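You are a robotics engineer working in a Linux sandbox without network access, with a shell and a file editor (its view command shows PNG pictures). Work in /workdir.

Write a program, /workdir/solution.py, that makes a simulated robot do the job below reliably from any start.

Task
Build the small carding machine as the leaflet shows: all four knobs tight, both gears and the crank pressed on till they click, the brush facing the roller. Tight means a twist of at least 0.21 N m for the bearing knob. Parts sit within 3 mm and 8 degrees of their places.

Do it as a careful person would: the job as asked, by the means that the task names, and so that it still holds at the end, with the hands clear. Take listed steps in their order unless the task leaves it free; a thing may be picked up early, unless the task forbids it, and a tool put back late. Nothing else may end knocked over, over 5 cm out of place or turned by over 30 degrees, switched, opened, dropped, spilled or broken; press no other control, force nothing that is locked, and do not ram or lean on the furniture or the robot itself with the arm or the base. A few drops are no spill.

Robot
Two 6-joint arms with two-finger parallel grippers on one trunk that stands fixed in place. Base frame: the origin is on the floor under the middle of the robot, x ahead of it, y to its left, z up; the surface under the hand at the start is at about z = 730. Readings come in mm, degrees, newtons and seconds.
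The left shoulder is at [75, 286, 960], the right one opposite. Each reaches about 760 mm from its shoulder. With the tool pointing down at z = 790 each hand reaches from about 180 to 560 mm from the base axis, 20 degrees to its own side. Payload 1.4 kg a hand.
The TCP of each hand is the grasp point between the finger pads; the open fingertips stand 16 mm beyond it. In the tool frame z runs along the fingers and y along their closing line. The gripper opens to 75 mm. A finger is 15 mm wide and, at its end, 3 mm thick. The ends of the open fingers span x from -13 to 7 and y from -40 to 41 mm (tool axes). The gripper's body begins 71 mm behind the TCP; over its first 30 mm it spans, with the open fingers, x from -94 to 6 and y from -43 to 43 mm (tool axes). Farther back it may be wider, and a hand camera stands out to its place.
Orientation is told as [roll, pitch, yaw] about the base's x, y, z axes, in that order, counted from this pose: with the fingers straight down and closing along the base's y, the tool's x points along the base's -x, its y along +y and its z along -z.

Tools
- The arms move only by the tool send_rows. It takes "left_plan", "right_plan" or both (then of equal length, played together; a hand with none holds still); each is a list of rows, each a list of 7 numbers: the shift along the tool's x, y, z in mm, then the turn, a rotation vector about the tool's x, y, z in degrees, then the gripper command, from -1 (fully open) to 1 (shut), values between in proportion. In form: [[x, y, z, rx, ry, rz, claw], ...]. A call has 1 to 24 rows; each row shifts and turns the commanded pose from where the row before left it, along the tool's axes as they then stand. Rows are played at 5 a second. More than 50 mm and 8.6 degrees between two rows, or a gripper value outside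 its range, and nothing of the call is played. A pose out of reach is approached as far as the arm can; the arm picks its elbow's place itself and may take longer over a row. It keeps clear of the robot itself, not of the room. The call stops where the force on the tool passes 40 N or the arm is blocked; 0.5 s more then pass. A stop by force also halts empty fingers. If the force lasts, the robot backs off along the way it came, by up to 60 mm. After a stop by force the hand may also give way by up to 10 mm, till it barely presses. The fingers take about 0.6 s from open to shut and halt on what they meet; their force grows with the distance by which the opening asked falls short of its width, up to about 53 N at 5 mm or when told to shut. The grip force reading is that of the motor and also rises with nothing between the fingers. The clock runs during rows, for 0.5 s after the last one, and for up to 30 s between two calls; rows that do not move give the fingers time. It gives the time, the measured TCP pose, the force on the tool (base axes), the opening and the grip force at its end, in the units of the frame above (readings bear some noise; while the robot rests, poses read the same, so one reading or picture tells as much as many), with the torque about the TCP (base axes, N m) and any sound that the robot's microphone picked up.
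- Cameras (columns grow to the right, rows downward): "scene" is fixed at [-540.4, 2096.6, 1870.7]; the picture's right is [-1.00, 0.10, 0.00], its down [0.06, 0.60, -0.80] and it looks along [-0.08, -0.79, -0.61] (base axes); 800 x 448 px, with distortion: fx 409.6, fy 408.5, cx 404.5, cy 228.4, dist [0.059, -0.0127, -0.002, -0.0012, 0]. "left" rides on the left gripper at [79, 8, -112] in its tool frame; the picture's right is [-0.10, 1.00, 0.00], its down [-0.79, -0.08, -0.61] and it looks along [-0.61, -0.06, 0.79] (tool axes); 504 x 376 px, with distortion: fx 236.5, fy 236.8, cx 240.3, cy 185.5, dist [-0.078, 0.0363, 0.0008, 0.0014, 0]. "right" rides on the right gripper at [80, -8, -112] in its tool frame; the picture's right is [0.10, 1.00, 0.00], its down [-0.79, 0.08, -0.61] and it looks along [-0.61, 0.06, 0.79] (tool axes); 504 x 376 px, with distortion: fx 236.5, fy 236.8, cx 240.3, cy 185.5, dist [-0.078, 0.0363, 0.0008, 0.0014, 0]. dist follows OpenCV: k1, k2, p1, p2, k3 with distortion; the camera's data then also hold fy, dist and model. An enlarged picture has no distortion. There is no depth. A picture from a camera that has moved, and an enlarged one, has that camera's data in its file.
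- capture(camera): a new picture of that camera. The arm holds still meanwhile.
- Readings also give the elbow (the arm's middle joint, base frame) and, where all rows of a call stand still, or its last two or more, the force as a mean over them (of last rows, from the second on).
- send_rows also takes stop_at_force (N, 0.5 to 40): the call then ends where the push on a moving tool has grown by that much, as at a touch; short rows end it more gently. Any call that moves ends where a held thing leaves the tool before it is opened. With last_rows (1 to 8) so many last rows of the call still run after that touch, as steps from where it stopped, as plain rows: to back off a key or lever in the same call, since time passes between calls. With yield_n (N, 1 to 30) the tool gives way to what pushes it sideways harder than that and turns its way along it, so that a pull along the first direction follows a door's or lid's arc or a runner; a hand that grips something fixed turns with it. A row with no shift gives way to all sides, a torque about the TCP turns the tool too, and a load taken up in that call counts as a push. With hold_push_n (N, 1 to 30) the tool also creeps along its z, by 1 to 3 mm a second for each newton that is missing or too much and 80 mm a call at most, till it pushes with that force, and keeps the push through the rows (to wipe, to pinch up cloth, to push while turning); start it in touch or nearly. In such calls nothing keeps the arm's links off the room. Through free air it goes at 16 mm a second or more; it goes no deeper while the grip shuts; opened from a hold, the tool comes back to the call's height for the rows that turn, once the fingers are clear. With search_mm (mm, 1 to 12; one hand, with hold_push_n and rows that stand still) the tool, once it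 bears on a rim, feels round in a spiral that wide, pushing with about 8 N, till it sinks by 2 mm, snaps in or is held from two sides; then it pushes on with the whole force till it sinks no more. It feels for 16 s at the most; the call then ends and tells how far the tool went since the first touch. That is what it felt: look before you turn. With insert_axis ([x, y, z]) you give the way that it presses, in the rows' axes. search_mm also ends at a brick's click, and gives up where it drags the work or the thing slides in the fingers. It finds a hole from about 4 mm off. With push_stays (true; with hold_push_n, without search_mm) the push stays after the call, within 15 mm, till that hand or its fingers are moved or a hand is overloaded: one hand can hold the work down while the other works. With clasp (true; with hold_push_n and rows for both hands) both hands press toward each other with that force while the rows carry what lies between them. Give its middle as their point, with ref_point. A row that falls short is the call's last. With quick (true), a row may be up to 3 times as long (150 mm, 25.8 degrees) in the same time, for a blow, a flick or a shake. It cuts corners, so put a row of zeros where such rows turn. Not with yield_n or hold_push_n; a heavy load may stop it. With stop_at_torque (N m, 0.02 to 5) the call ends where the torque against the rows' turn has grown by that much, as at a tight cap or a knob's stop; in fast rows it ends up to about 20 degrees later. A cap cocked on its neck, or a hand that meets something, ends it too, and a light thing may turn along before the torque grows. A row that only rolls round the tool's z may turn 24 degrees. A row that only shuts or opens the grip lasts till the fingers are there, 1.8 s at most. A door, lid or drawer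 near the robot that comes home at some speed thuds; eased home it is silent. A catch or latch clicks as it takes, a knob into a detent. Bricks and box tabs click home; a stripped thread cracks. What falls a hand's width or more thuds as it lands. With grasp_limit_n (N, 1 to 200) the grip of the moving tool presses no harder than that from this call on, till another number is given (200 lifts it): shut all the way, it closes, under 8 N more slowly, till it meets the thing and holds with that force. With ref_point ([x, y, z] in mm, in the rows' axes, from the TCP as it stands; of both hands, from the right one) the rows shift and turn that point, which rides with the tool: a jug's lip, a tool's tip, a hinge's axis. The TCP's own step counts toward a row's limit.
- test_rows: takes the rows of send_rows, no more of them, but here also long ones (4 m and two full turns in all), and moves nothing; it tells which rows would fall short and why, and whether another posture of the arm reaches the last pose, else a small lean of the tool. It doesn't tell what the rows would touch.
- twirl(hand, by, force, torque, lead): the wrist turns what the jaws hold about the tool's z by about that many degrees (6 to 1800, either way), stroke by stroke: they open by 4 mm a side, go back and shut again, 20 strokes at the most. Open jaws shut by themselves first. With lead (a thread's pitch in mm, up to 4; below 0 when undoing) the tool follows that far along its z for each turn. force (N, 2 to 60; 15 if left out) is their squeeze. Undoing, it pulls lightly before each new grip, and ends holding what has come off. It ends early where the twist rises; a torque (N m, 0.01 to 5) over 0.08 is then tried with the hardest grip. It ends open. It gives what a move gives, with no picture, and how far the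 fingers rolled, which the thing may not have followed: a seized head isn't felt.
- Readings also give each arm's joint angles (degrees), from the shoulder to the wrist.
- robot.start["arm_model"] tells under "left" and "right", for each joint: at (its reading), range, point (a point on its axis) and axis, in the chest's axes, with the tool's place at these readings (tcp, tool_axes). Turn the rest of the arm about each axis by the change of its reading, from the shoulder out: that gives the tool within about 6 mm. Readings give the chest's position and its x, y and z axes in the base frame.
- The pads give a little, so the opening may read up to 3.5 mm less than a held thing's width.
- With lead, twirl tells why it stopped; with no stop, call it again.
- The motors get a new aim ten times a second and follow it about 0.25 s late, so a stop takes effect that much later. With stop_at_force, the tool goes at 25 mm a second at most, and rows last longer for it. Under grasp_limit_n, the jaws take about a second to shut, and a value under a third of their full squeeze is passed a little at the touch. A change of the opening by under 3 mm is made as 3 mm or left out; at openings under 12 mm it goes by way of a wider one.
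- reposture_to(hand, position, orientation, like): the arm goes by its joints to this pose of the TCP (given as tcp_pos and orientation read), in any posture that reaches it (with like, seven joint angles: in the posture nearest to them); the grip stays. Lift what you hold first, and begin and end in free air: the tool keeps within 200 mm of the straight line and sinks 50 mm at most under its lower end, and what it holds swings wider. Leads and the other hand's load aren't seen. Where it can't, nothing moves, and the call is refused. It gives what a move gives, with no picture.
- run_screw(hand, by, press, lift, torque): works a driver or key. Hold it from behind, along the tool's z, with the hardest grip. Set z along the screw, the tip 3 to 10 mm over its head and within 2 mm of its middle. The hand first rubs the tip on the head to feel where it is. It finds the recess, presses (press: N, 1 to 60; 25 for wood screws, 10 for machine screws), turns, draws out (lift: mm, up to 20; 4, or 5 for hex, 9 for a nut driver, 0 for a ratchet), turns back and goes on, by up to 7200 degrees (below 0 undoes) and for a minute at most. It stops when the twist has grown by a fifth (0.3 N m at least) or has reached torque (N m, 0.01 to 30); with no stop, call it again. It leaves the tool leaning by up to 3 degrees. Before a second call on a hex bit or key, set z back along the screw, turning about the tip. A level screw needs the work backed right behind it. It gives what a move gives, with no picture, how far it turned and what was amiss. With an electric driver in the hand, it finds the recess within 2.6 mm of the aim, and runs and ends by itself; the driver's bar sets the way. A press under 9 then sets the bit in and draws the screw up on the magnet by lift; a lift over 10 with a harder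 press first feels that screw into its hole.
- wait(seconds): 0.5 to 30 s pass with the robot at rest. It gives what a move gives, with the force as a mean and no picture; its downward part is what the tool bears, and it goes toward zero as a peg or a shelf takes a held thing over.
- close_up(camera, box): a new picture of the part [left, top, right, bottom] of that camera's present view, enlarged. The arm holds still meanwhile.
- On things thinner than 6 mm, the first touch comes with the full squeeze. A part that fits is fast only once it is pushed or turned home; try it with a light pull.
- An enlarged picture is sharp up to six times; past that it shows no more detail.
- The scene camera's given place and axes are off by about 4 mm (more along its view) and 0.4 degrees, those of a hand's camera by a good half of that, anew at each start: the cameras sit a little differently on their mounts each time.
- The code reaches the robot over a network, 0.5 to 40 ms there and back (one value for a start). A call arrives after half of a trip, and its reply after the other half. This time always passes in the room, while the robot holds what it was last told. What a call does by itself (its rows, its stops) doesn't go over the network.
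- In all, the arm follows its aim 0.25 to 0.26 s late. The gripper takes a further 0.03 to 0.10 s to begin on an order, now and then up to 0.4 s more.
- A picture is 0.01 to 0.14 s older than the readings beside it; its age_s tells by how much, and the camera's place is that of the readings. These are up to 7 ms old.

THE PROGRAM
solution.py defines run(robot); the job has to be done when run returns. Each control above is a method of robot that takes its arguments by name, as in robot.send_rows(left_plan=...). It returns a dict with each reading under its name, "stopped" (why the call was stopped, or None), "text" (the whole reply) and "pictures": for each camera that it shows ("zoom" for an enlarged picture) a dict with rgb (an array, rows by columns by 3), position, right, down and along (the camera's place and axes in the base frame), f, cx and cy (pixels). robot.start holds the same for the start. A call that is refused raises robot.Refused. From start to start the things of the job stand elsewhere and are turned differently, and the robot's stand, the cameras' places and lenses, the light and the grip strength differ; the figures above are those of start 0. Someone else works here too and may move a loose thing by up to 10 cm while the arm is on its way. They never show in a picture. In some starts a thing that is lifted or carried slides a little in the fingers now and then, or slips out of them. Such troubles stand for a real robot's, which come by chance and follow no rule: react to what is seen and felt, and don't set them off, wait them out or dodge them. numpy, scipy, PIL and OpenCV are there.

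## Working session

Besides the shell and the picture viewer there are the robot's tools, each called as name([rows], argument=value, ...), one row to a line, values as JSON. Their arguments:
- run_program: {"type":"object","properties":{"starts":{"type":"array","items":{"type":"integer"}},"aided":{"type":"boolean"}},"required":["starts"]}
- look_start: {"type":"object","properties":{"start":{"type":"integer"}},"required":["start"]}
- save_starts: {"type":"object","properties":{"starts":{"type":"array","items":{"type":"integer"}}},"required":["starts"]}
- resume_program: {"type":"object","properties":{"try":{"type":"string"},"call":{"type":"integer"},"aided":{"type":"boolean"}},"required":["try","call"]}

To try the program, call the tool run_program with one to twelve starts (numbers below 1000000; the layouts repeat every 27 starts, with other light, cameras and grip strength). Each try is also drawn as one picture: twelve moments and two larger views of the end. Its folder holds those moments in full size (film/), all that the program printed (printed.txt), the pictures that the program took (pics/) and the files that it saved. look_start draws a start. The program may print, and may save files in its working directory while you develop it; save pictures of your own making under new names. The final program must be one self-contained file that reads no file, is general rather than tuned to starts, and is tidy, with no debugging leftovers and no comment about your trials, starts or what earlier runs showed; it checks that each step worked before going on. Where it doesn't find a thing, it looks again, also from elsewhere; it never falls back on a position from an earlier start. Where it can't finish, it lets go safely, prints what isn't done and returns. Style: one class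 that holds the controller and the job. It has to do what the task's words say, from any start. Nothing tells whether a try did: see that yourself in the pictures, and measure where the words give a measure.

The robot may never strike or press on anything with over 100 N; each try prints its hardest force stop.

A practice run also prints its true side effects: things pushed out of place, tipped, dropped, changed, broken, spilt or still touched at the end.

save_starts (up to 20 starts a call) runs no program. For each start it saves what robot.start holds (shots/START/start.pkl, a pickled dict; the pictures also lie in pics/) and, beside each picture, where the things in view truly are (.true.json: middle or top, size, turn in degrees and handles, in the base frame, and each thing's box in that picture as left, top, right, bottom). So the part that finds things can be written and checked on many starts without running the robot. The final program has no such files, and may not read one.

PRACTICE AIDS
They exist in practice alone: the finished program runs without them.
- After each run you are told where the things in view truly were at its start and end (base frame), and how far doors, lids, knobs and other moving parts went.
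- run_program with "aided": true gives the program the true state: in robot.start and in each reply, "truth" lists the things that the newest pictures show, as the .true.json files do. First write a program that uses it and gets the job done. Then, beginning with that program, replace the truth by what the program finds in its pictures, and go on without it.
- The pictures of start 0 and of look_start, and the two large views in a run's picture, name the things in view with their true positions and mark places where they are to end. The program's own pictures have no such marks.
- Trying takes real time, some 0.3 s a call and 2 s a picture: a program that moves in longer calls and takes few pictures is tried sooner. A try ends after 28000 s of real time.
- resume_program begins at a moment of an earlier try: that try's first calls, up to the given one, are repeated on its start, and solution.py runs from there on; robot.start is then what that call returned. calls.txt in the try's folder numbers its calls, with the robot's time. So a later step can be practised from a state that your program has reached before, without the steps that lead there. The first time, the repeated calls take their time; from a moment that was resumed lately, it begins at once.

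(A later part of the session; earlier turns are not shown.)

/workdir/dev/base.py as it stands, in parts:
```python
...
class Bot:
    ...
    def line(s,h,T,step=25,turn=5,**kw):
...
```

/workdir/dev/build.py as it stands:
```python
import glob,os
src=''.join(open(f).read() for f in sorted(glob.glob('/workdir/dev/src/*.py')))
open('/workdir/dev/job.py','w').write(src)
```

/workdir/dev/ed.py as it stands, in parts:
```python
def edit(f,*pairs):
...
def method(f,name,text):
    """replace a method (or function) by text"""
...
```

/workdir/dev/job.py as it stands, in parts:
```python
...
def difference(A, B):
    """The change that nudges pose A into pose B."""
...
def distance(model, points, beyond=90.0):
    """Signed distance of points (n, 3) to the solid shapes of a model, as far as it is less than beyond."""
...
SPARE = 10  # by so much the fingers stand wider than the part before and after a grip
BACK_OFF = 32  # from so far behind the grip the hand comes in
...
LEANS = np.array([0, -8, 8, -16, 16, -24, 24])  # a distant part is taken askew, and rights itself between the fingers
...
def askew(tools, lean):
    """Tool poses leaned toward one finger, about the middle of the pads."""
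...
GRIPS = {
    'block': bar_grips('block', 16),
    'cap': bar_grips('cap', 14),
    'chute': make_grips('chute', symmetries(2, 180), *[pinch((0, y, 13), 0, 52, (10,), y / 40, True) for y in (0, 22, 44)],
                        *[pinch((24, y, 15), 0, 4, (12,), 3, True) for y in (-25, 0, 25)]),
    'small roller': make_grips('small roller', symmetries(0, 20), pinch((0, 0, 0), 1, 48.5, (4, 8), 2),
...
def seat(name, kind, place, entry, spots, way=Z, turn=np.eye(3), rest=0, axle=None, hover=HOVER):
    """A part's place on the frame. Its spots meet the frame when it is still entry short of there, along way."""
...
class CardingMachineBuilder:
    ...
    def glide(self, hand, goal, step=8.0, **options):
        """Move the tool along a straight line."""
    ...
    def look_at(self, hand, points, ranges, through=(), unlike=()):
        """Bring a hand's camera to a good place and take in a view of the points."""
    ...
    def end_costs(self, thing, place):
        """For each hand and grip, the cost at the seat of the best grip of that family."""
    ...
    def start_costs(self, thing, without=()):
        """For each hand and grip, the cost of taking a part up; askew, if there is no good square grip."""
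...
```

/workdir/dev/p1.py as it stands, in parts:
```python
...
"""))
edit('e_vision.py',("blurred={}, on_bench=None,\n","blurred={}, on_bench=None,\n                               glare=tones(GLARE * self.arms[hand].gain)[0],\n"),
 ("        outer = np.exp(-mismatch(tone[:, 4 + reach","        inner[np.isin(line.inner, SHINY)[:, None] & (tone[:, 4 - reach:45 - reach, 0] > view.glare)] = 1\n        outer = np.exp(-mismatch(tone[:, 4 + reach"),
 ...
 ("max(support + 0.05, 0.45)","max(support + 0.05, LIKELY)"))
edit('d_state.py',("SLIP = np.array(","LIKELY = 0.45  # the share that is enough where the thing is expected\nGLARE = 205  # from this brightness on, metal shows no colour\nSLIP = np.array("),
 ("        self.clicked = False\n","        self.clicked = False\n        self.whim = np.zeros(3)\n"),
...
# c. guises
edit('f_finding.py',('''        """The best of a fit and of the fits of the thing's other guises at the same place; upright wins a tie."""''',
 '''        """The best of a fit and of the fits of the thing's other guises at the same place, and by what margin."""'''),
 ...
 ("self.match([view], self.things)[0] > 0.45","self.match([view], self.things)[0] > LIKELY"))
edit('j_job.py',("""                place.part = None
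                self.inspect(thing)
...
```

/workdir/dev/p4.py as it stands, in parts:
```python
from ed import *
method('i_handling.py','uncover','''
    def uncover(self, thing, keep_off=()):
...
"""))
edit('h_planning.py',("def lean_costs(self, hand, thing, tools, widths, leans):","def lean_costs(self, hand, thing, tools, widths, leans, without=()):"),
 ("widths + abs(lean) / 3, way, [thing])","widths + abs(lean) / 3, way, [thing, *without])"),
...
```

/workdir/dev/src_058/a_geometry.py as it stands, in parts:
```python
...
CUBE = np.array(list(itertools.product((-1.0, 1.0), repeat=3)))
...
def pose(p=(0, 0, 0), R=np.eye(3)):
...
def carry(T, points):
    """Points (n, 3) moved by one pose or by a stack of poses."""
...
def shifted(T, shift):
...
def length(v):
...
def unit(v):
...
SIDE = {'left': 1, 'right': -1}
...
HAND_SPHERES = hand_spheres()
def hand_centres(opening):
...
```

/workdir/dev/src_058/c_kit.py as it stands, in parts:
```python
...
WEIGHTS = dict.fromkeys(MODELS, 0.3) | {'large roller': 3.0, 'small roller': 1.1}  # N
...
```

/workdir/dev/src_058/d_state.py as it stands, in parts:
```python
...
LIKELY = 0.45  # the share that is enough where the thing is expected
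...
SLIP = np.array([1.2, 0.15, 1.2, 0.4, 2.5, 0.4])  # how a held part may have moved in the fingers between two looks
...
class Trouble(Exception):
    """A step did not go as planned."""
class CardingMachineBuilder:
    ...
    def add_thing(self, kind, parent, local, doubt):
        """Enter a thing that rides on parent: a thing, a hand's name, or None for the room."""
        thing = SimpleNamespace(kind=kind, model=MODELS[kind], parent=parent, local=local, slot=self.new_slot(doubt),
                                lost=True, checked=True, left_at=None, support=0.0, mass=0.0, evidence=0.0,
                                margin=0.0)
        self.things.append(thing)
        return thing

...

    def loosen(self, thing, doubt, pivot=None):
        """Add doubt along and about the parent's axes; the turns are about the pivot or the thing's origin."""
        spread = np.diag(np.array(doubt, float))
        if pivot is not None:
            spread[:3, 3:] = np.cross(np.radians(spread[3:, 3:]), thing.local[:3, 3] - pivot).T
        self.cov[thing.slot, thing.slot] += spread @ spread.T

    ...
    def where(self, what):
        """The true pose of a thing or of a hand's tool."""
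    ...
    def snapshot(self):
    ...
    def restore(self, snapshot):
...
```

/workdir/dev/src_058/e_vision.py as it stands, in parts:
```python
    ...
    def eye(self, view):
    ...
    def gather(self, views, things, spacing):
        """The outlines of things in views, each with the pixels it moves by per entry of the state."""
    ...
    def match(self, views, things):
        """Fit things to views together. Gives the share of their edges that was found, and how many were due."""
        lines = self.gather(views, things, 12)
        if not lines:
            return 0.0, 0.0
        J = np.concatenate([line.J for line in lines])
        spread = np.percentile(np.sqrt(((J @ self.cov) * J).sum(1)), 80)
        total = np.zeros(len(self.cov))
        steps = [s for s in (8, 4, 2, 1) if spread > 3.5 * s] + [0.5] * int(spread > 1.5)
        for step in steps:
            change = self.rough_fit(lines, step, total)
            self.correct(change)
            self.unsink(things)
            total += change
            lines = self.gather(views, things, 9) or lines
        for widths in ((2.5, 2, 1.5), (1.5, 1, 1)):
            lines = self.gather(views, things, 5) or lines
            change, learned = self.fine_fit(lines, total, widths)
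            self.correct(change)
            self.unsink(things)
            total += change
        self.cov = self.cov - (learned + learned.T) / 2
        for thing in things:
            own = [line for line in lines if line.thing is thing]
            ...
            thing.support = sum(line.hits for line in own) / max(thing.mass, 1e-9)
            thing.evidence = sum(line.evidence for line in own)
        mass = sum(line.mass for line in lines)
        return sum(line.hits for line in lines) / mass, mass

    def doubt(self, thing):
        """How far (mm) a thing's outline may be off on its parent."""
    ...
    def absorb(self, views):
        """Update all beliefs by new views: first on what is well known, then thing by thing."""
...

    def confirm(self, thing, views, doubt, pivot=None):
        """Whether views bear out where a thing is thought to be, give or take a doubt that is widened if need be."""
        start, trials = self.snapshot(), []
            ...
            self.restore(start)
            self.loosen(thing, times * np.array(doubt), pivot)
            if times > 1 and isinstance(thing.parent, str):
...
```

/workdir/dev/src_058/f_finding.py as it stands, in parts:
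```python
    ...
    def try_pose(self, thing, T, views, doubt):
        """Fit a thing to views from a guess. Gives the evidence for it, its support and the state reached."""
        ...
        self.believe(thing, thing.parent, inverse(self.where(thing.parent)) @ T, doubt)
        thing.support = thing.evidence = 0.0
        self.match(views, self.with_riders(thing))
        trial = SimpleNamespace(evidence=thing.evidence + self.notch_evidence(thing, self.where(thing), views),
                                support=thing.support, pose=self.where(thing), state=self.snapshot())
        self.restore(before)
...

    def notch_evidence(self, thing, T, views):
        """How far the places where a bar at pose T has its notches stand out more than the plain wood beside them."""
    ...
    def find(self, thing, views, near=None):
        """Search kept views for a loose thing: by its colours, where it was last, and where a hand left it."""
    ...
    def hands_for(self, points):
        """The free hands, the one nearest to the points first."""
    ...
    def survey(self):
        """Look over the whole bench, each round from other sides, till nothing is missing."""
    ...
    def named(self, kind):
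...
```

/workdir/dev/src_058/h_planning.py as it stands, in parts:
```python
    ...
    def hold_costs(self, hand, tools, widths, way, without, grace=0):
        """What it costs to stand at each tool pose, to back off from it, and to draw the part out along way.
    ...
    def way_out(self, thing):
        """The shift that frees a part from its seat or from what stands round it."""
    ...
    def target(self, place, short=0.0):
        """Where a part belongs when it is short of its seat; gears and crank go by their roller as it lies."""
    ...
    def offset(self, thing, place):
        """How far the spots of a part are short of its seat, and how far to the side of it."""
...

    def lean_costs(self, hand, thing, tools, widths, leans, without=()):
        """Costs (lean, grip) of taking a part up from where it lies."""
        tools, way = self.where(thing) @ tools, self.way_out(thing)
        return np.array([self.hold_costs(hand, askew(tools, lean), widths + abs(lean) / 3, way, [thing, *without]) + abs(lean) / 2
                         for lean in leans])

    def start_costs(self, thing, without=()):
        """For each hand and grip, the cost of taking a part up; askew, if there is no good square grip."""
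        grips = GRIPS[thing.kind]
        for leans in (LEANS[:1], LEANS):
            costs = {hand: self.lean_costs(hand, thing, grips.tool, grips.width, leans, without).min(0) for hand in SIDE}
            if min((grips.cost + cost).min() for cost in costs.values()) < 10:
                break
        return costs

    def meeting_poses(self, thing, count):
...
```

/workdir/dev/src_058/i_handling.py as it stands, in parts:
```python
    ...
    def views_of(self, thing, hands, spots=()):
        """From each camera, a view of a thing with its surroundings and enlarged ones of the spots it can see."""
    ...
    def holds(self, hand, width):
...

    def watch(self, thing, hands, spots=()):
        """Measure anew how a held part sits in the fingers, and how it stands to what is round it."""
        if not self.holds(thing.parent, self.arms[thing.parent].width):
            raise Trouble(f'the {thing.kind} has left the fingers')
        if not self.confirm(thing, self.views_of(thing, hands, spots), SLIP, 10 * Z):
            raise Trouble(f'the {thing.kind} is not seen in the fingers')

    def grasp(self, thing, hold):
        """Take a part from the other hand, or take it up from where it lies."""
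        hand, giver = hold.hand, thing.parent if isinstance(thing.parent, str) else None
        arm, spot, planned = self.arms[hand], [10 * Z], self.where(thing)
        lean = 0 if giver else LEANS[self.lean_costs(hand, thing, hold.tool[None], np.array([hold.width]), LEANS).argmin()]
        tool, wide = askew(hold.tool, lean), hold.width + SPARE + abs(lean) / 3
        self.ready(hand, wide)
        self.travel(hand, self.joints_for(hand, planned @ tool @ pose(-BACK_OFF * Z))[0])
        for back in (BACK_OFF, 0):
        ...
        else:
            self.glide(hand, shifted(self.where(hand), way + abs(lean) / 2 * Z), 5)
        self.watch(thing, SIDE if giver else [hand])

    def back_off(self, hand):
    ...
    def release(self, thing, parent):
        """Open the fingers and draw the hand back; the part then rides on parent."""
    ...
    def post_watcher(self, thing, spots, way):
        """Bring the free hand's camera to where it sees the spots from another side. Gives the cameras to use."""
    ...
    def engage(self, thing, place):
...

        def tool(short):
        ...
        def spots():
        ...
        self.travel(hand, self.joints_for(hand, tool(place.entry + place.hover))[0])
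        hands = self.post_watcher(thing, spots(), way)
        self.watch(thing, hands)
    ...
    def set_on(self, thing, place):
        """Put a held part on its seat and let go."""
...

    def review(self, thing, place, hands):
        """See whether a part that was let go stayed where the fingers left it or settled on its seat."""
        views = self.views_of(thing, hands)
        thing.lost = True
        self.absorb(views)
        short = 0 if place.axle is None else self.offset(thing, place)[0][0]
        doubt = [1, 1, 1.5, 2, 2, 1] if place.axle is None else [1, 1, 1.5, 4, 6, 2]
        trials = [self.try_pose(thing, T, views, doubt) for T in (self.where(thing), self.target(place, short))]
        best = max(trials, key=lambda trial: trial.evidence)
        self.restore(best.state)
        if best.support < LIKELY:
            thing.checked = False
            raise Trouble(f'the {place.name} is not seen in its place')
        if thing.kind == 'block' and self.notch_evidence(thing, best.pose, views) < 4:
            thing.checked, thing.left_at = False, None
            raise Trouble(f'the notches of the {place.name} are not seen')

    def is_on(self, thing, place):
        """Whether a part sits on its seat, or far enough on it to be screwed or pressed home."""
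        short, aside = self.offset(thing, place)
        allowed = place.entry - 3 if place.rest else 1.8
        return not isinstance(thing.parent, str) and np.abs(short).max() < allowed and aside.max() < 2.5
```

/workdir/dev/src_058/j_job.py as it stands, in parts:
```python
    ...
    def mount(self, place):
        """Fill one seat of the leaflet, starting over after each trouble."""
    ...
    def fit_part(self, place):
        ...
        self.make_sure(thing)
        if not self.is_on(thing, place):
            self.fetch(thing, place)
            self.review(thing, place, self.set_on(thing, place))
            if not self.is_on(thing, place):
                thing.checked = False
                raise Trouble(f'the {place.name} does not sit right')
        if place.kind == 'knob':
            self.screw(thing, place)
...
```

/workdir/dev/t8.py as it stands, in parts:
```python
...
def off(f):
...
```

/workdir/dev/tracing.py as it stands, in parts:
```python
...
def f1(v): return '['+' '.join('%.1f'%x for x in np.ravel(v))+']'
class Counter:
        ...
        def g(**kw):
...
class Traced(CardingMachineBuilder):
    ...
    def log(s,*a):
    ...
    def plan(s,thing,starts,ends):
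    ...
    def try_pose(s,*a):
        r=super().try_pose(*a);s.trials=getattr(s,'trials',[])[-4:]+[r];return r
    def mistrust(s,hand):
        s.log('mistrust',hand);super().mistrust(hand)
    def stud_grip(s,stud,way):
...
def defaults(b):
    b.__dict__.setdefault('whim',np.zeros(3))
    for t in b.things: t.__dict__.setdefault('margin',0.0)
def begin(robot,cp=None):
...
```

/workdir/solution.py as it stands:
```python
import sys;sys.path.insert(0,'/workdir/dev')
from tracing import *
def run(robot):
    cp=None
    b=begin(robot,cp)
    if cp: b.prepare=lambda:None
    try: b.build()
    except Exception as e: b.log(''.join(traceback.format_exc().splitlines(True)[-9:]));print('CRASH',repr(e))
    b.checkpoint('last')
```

```bash
cd /workdir/dev; export PYTHONPATH=/workdir/dev:$PYTHONPATH; grep -n "WEIGHTS" -A3 src/c_kit.py | head; cat > /tmp/e2.py <<'E'
from ed import *
edit('d_state.py',
('''    def loosen(self, thing, doubt, pivot=None):
        """Add doubt along and about the parent's axes; the turns are about the pivot or the thing's origin."""
        spread = np.diag(np.array(doubt, float))
''','''    def loosen(self, thing, doubt, pivot=None, blind=0 * Z):
        """Add doubt along and about the parent's axes, but little along the direction blind.

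        The turns are about the pivot or the thing's origin.
        """
        spread = np.diag(np.array(doubt, float))
        spread[:3] -= 0.8 * np.outer(blind, blind) @ spread[:3]
'''),
("margin=0.0)","margin=0.0, parallax=0.0)"))
edit('e_vision.py',
('''            thing.evidence = sum(line.evidence for line in own)
''','''            thing.evidence = sum(line.evidence for line in own)
            eyes = [self.eye(line.view)[:3, 3] for line in own if line.hits > max(LIKELY * line.mass, 5)]
            sights = unit(np.reshape(eyes, (-1, 3)) - self.where(thing)[:3, 3])
            thing.parallax = length(np.cross(sights[:, None], sights)).max(initial=0)
'''),
("def confirm(self, thing, views, doubt, pivot=None):","def confirm(self, thing, views, doubt, **how):"),
("self.loosen(thing, times * np.array(doubt), pivot)","self.loosen(thing, times * np.array(doubt), **how)"))
method('i_handling.py','watch','''
    def watch(self, thing, hands, spots=()):
        """Measure anew how a held part sits in the fingers, and how it stands to what is round it.

        How far a small part is from the hand's own camera is only taken from the other one.
        """
        hand = thing.parent
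        if not self.holds(hand, self.arms[hand].width):
            raise Trouble(f'the {thing.kind} has left the fingers')
        views = self.views_of(thing, hands, spots)
        aside = sum(line.worth.sum() for line in self.gather([v for v in views if v.hand != hand], [thing], 5))
        blind = unit(self.arms[hand].mount[:3, 3] - 10 * Z) * (aside < 10 and length(thing.model.extent) < 40)
        if not self.confirm(thing, views, SLIP, pivot=10 * Z, blind=blind):
            raise Trouble(f'the {thing.kind} is not seen in the fingers')
''')
edit('i_handling.py',
('''            self.glide(hand, shifted(self.where(hand), way + abs(lean) / 2 * Z), 5)
        self.watch(thing, SIDE if giver else [hand])
''','''            self.draw_out(thing, way + abs(lean) / 2 * Z)
        self.watch(thing, SIDE if giver else [hand])

    def draw_out(self, thing, way):
        """Shift a part that was just gripped along way. If it does not come, it is put back."""
        hand = thing.parent
        start = self.where(hand)
        self.glide(hand, shifted(start, way), 5)
        if (shifted(start, way) - self.where(hand))[:3, 3] @ unit(way) > 18 + 4 * WEIGHTS[thing.kind]:
            self.glide(hand, start, 5)
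            self.release(thing, self.bench)
            thing.checked = False
            raise Trouble(f'the {thing.kind} is stuck')
'''),
("hands = self.post_watcher(thing, spots(), way)","hands = self.post_watcher(thing, np.r_[spots(), carry(self.where(thing), place.spots)], way)"),
("allowed = place.entry - 3 if place.rest else 1.8","allowed = place.entry - 3 if place.rest else 2.6"))
method('i_handling.py','review','''
    def review(self, thing, place, hands):
        """See whether a part that was let go stayed where the fingers left it or settled on its seat.

        Unless the cameras of hands both show it there, closer views from two new sides decide.
        """
        views = self.views_of(thing, hands)
        thing.lost = True
        self.absorb(views)
        left = self.where(thing)
        short = 0 if place.axle is None else self.offset(thing, place)[0][0]
        doubt = [1, 1, 1.5, 2, 2, 1] if place.axle is None else [1, 1, 1.5, 4, 6, 2]
        for closer in (False, True):
            views = self.look_twice(thing, []) if closer else views
            trials = [self.try_pose(thing, T, views, doubt) for T in (left, self.target(place, short))]
            best = max(trials, key=lambda trial: trial.evidence)
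            self.restore(best.state)
            notched = thing.kind != 'block' or self.notch_evidence(thing, best.pose, views) > 4
            if best.support > LIKELY and best.parallax > 0.35 and notched and self.is_on(thing, place):
                return
        if not notched:
            thing.left_at = None
        if not (best.support > LIKELY and notched and self.is_on(thing, place)):
            thing.checked = False
            raise Trouble(f'the {place.name} is not seen to sit right')
''')
edit('j_job.py',
('''            self.review(thing, place, self.set_on(thing, place))
            if not self.is_on(thing, place):
                thing.checked = False
                raise Trouble(f'the {place.name} does not sit right')
''','''            self.review(thing, place, self.set_on(thing, place))
'''),
('''        if not self.is_on(thing, place):
            self.fetch''','''        if not isinstance(thing.parent, str) and length(self.offset(thing, place)).max() < 7 and not self.is_on(thing, place):
            with contextlib.suppress(Trouble):
                self.review(thing, place, [])
        if not self.is_on(thing, place):
            self.fetch'''))
edit('f_finding.py',
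("thing.support = thing.evidence = 0.0","thing.support = thing.evidence = thing.parallax = 0.0"),
("support=thing.support, pose=self.where(thing), state=self.snapshot())","support=thing.support, parallax=thing.parallax, pose=self.where(thing), state=self.snapshot())"))
method('f_finding.py','inspect','''
    def look_twice(self, thing, views, wide=False):
        """Add views, from two new sides, of where a part is thought to lie or, if wide, of what is round that place."""
        cloud = carry(self.where(thing), thing.model.cloud)
        points, ranges = np.r_[cloud, cloud.mean(0) + 30 * CUBE], length(thing.model.extent) + np.array([150, 200, 270])
        if wide:
            points, ranges = np.r_[cloud.mean(0)[:2], self.where(self.bench)[2, 3] + 15] + 130 * CUBE * [1, 1, 0], (330, 400)
        for _ in range(2):
            views.append(self.look_at(self.hands_for(points)[0], points, ranges, [thing], [view.sight for view in views]))
        return views

    def inspect(self, thing, views):
        """Look for a part from close by, then round that place, then on the whole bench."""
        middle = carry(self.where(thing), thing.model.cloud).mean(0)
        for wide in (False, True):
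            if self.find(thing, self.look_twice(thing, views, wide), middle):
                thing.checked = not wide and thing.margin > 8
                return
        self.survey()
        if thing.lost:
            raise Trouble(f'the {thing.kind} is not to be seen')
''')
method('h_planning.py','lean_costs','''
    def lean_costs(self, hand, thing, tools, widths, leans, without=()):
        """Costs (lean, grip) of taking a part up from where it lies; the more, where a finger would graze it."""
        T, way, costs = self.where(thing), self.way_out(thing), []
        for lean in leans:
            leaned, wide = askew(tools, lean), widths + abs(lean) / 3
            cost = self.hold_costs(hand, T @ leaned, wide, way, [thing, *without]) + abs(lean) / 2
            fit = np.flatnonzero(np.isfinite(cost) & (lean != 0))
            for back in (0, BACK_OFF / 2, BACK_OFF) if len(fit) else ():
                centres = carry(leaned[fit] @ pose(-back * Z), hand_centres(wide[fit] + SPARE))
                gaps = distance(thing.model, centres.reshape(-1, 3)).reshape(len(fit), -1) - HAND_SPHERES[:, 3]
                cost[fit] += np.clip(2 - gaps.min(1), 0, 5)
            costs.append(cost)
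        return np.array(costs)
''')
E
python3 /tmp/e2.py; python3 build.py; grep -n "confirm(" src/*.py; grep -n "^def unit" -A4 src/a_geometry.py; grep -n "^def length" -A4 src/a_geometry.py
```

```text
134:WEIGHTS = dict.fromkeys(MODELS, 0.3) | {'large roller': 3.0, 'small roller': 1.1}  # N
135-
136-BOARD_HEIGHT = 739
137-FRAME_HOME = pose([95, -15, 0])
src/e_vision.py:287:    def confirm(self, thing, views, doubt, **how):
src/i_handling.py:29:        if not self.confirm(thing, views, SLIP, pivot=10 * Z, blind=blind):
src/i_handling.py:45:                seen = self.confirm(thing, self.views_of(thing, [hand]), [2, 2, 0.5, 1, 1, 1])
78:def unit(v):
79-    return v / np.maximum(length(v), 1e-9)[..., None]
80-
81-
82-def grid(*values):
74:def length(v):
75-    return np.sqrt((np.asarray(v) ** 2).sum(-1))
76-
77-
78-def unit(v):
```

```bash
cd /workdir/dev; export PYTHONPATH=/workdir/dev:$PYTHONPATH; cat > /tmp/e3.py <<'E'
from ed import *
method('f_finding.py','look_twice','''
    def look_twice(self, thing, cloud, views, wide=False):
        """Add views, from two new sides, of the points where a part is thought to lie or, if wide, of what is round them."""
        points, ranges = np.r_[cloud, cloud.mean(0) + 30 * CUBE], length(thing.model.extent) + np.array([150, 200, 270])
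        if wide:
            points, ranges = np.r_[cloud.mean(0)[:2], self.where(self.bench)[2, 3] + 15] + 130 * CUBE * [1, 1, 0], (330, 400)
        for _ in range(2):
            views.append(self.look_at(self.hands_for(points)[0], points, ranges, [thing], [view.sight for view in views]))
        return views
''')
edit('f_finding.py',("middle = carry(self.where(thing), thing.model.cloud).mean(0)\n","cloud = carry(self.where(thing), thing.model.cloud)\n"),
("self.look_twice(thing, views, wide), middle)","self.look_twice(thing, cloud, views, wide), cloud.mean(0))"))
edit('i_handling.py',("self.look_twice(thing, [])","self.look_twice(thing, carry(left, thing.model.cloud), [])"))
s=open('tracing.py').read()
s=s.replace("""r=super().try_pose(*a);s.trials""","""r=super().try_pose(*a)
        if sys._getframe(2).f_code.co_name=='review' or sys._getframe(1).f_code.co_name=='review': s.log('trial ev %.1f sup %.2f par %.2f'%(r.evidence,r.support,r.parallax),'at',f1(difference(a[1],r.pose)))
        s.trials""")
s=s.replace("""    def mistrust(s,hand):""","""    def draw_out(s,thing,way):
        h=thing.parent;g=shifted(s.where(h),way);super().draw_out(thing,way);s.log('drawn out',thing.kind,'lag %.1f'%((g-s.where(h))[:3,3]@unit(way)))
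    def mistrust(s,hand):""")
s=s.replace("t.__dict__.setdefault('margin',0.0)","t.__dict__.setdefault('margin',0.0);t.__dict__.setdefault('parallax',0.0)")
open('tracing.py','w').write(s)
E
python3 /tmp/e3.py; python3 build.py; cat > /tmp/a9.py <<'E'
from t8 import *
for f in ('058_start74/cp_large_roller.pkl','058_start56/cp_large_roller.pkl','058_start62/cp_large_roller.pkl','058_start73/cp_large_roller.pkl'):
    b=off(f);place=b.seats[3];thing=b.named('large roller')[0];g=GRIPS[thing.kind]
    t=time.time();st=b.start_costs(thing);ends=b.end_costs(thing,place);r=b.plan(thing,st,ends)
    h=r[0];c=b.lean_costs(h.hand,thing,h.tool[None],np.array([h.width]),LEANS)
    print('%.1f s'%(time.time()-t),'%.1f'%h.cost,h.hand,f1(h.tool[:3,3]),f1(h.tool[:3,2]),f1(c),len(r))
E
python3 /tmp/a9.py; cat t24.py | head -30
```

```text
1.9 s 14.2 left [0.0 2.7 43.5] [0.0 -0.3 -0.9] [inf inf inf 23.7 inf 12.9 inf] 1
0.6 s 10.9 left [0.0 17.5 40.0] [0.0 -0.6 -0.8] [inf inf inf 9.6 inf 12.9 inf] 1
0.6 s 11.0 left [0.0 17.5 40.0] [0.0 -0.6 -0.8] [inf inf inf 9.5 inf 12.9 inf] 1
1.3 s 28.9 left [0.0 29.3 11.4] [0.0 0.8 -0.6] [9.3 inf inf inf inf inf inf] 3
"""offline: rebuild views of a run at given call numbers"""
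from t8 import *
from t17 import loadp
import json
from PIL import Image
def setread(b,P,n):
    rd=dict(b.reading)
    for hand in SIDE:
        ps=[p for p in P if p['hand']==hand and p['n']<=n]
        if not ps: continue
        p=ps[-1];T=p['pose']
        rd[hand+'_tcp_pos']=T[:3,3];rd[hand+'_orientation']=Rotation.from_matrix(T[:3,:3]@DOWN.T).as_euler('xyz',degrees=True)
        rd[hand+'_joint angles']=np.insert(p['q'],2,0);rd[hand+'_width']=p['width']
    b.take_reading(rd)
def picture(run,n):
    calls=[int(l.split()[0]) for l in open('/workdir/runs/%s/calls.txt'%run) if 'close_up' in l]
    nums=sorted(int(os.path.basename(f).split('_')[0]) for f in glob.glob('/workdir/runs/%s/pics/*_zoom.png'%run))
    f='/workdir/runs/%s/pics/%03d_zoom'%(run,nums[calls.index(n)]);d=json.load(open(f+'.json'));d['rgb']=np.array(Image.open(f+'.png').convert('RGB'));return d
def views_at(b,run,calls,keep=True):
    P=loadp('/workdir/runs/%s/plays.pkl'%run);out=[]
    for n in calls:
        setread(b,P,n);pic=picture(run,n)
        hand=min(SIDE,key=lambda h:length(b.camera(h)[:3,3]-pic['position']))
        v=b.prepare_view(hand,pic)
        if keep: b.absorb([v]);b.keep(v)
        out.append(v)
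    return out
def notch2(self,thing,T,views,show=False):
    notches, total = thing.model.notches, 0.0
    for view in views if notches else ():
```

```bash
cd /workdir/dev; export PYTHONPATH=/workdir/dev:$PYTHONPATH; grep -h "plan large roller" ../runs/05[68]_start*/log.txt | cut -c1-150 | awk '{$1="";$2="";print}' | head -50;  cat > /tmp/a9.py <<'E'
from t8 import *
for f in ('058_start73/cp_large_roller.pkl',):
    b=off(f);place=b.seats[3];thing=b.named('large roller')[0];g=GRIPS[thing.kind]
    ends=b.end_costs(thing,place)
    c=b.lean_costs('left',thing,g.tool,g.width,LEANS)+g.cost+ends['left']
    for i,l in enumerate(LEANS):
        k=c[i].argmin();print(l,'%.1f'%c[i,k],f1(g.tool[k,:3,3]),f1(g.tool[k,:3,2]))
E
python3 /tmp/a9.py
```

```text
  plan large roller 1.1 left at[0.0 -9.6 30.4] z[0.0 0.2 -1.0]
  plan large roller 0.6 left at[0.4 -9.5 29.6] z[-0.0 0.2 -1.0]
  plan large roller 11.0 left at[0.0 17.5 40.0] z[0.0 -0.6 -0.8]
  plan large roller 1.2 left at[-0.3 18.5 45.3] z[0.1 -0.7 -0.8]
  plan large roller 10.8 left at[0.0 17.5 40.0] z[0.0 -0.6 -0.8]
  plan large roller 1.3 left at[-0.5 20.0 46.2] z[0.1 -0.7 -0.7]
  plan large roller 1.5 left at[0.0 1.4 43.9] z[0.0 -0.2 -1.0]
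  plan large roller 1.0 left at[0.3 1.0 44.2] z[0.0 -0.2 -1.0]
  plan large roller 7.1 left at[0.0 -31.2 -10.0] z[0.0 -0.0 -1.0]
  plan large roller 1.6 left at[-0.0 -31.7 -10.7] z[0.0 -0.0 -1.0]
  plan large roller 2.1 left at[0.0 2.7 43.5] z[0.0 -0.3 -0.9]
  plan large roller 1.3 left at[0.6 4.2 43.3] z[-0.0 -0.4 -0.9]
  plan large roller 2.0 left at[0.0 -16.8 26.3] z[0.0 0.2 -1.0]
  plan large roller 1.2 left at[-0.2 -16.9 26.1] z[0.0 0.2 -1.0]
  plan large roller 5.9 left at[0.0 -15.0 41.3] z[0.0 0.3 -0.9]
  plan large roller 0.8 left at[-0.5 -14.3 40.1] z[0.1 0.3 -0.9]
  plan large roller 2.0 left at[0.0 -25.9 35.1] z[0.0 0.3 -0.9]
  plan large roller 1.0 left at[0.2 -25.5 35.9] z[0.0 0.3 -0.9]
  plan large roller 6.2 left at[0.0 1.4 31.9] z[0.0 -0.2 -1.0]
  plan large roller 1.0 left at[-0.3 0.2 31.1] z[0.1 -0.2 -1.0]
  plan large roller 10.9 left at[0.0 17.5 40.0] z[0.0 -0.6 -0.8]
  plan large roller 1.2 left at[-0.7 19.1 44.6] z[0.1 -0.6 -0.8]
  plan large roller 1.9 left at[0.0 -5.5 30.1] z[0.0 -0.3 -0.9]
  plan large roller 1.3 left at[0.2 -5.2 29.7] z[0.0 -0.3 -0.9]
  plan large roller 1.8 left at[0.0 -35.5 1.7] z[0.0 0.0 -1.0]
  plan large roller 1.2 left at[0.2 -35.4 1.6] z[0.0 -0.0 -1.0]
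  plan large roller 11.0 left at[0.0 17.5 40.0] z[0.0 -0.6 -0.8]
  plan large roller 1.3 left at[-0.4 19.5 45.8] z[0.0 -0.7 -0.7]
  plan large roller 1.6 left at[0.0 -6.8 30.4] z[0.0 -0.2 -1.0]
  plan large roller 1.0 left at[0.4 -7.0 29.7] z[0.0 -0.2 -1.0]
  plan large roller 1.6 left at[0.0 13.7 41.7] z[0.0 -0.2 -1.0]
  plan large roller 1.0 left at[0.2 14.2 41.3] z[-0.0 -0.2 -1.0]
  plan large roller 1.8 left at[0.0 -36.8 1.6] z[0.0 0.2 -1.0]
  plan large roller 1.0 left at[0.1 -36.4 0.7] z[0.0 0.2 -1.0]
  plan large roller 1.8 left at[0.0 13.7 41.7] z[0.0 -0.2 -1.0]
  plan large roller 1.1 left at[0.2 13.8 40.2] z[0.0 -0.2 -1.0]
  plan large roller 1.7 left at[0.0 -36.8 1.6] z[0.0 0.2 -1.0]
  plan large roller 1.0 left at[0.1 -36.7 0.1] z[0.0 0.2 -1.0]
  plan large roller 28.9 left at[0.0 29.3 11.4] z[0.0 0.8 -0.6] right at[0.0 -39.5 -0.7] z[0.0 0.5 0.9] left at[0.0 -16.3 40.8] z[0.0 0.5 -0
  plan large roller 19.1 left at[-0.2 30.9 13.3] z[-0.0 0.8 -0.6] right at[0.0 -39.5 -13.2] z[0.0 0.5 0.9] left at[0.0 -18.4 39.0] z[0.0 0.8
  plan large roller 9.8 right at[-0.3 -39.8 -12.3] z[0.0 0.5 0.9] left at[0.0 -16.3 40.8] z[0.0 0.5 -0.9]
  plan large roller 0.9 left at[0.3 -14.9 41.1] z[0.0 0.5 -0.9]
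  plan large roller 12.6 left at[0.0 -26.0 24.1] z[0.0 -0.6 -0.8]
  plan large roller 17.4 left at[0.0 -24.2 22.0] z[0.0 -0.9 -0.5]
  plan large roller 14.1 left at[0.0 -30.3 12.4] z[0.0 -0.6 -0.8]
  plan large roller 29.2 left at[0.0 -16.3 40.8] z[0.0 0.5 -0.9]
  plan large roller 11.1 left at[-0.1 -23.5 50.2] z[0.0 0.5 -0.9]
  plan large roller 1.8 left at[0.0 -36.8 1.6] z[0.0 0.2 -1.0]
  plan large roller 1.0 left at[0.2 -36.5 1.1] z[-0.0 0.2 -1.0]
0 inf [0.0 -8.0 24.0] [0.0 1.0 0.0]
-8 5.9 [0.0 -15.0 41.3] [0.0 0.3 -0.9]
8 inf [0.0 -8.0 24.0] [0.0 1.0 0.0]
-16 9.6 [0.0 -32.6 25.9] [0.0 0.2 -1.0]
16 inf [0.0 -8.0 24.0] [0.0 1.0 0.0]
-24 13.7 [0.0 -12.3 41.8] [0.0 0.0 -1.0]
24 inf [0.0 -8.0 24.0] [0.0 1.0 0.0]
```

```bash
cd /workdir; ./full.sh; cp -r dev/src dev/src_059
```

```text
(no output)
```

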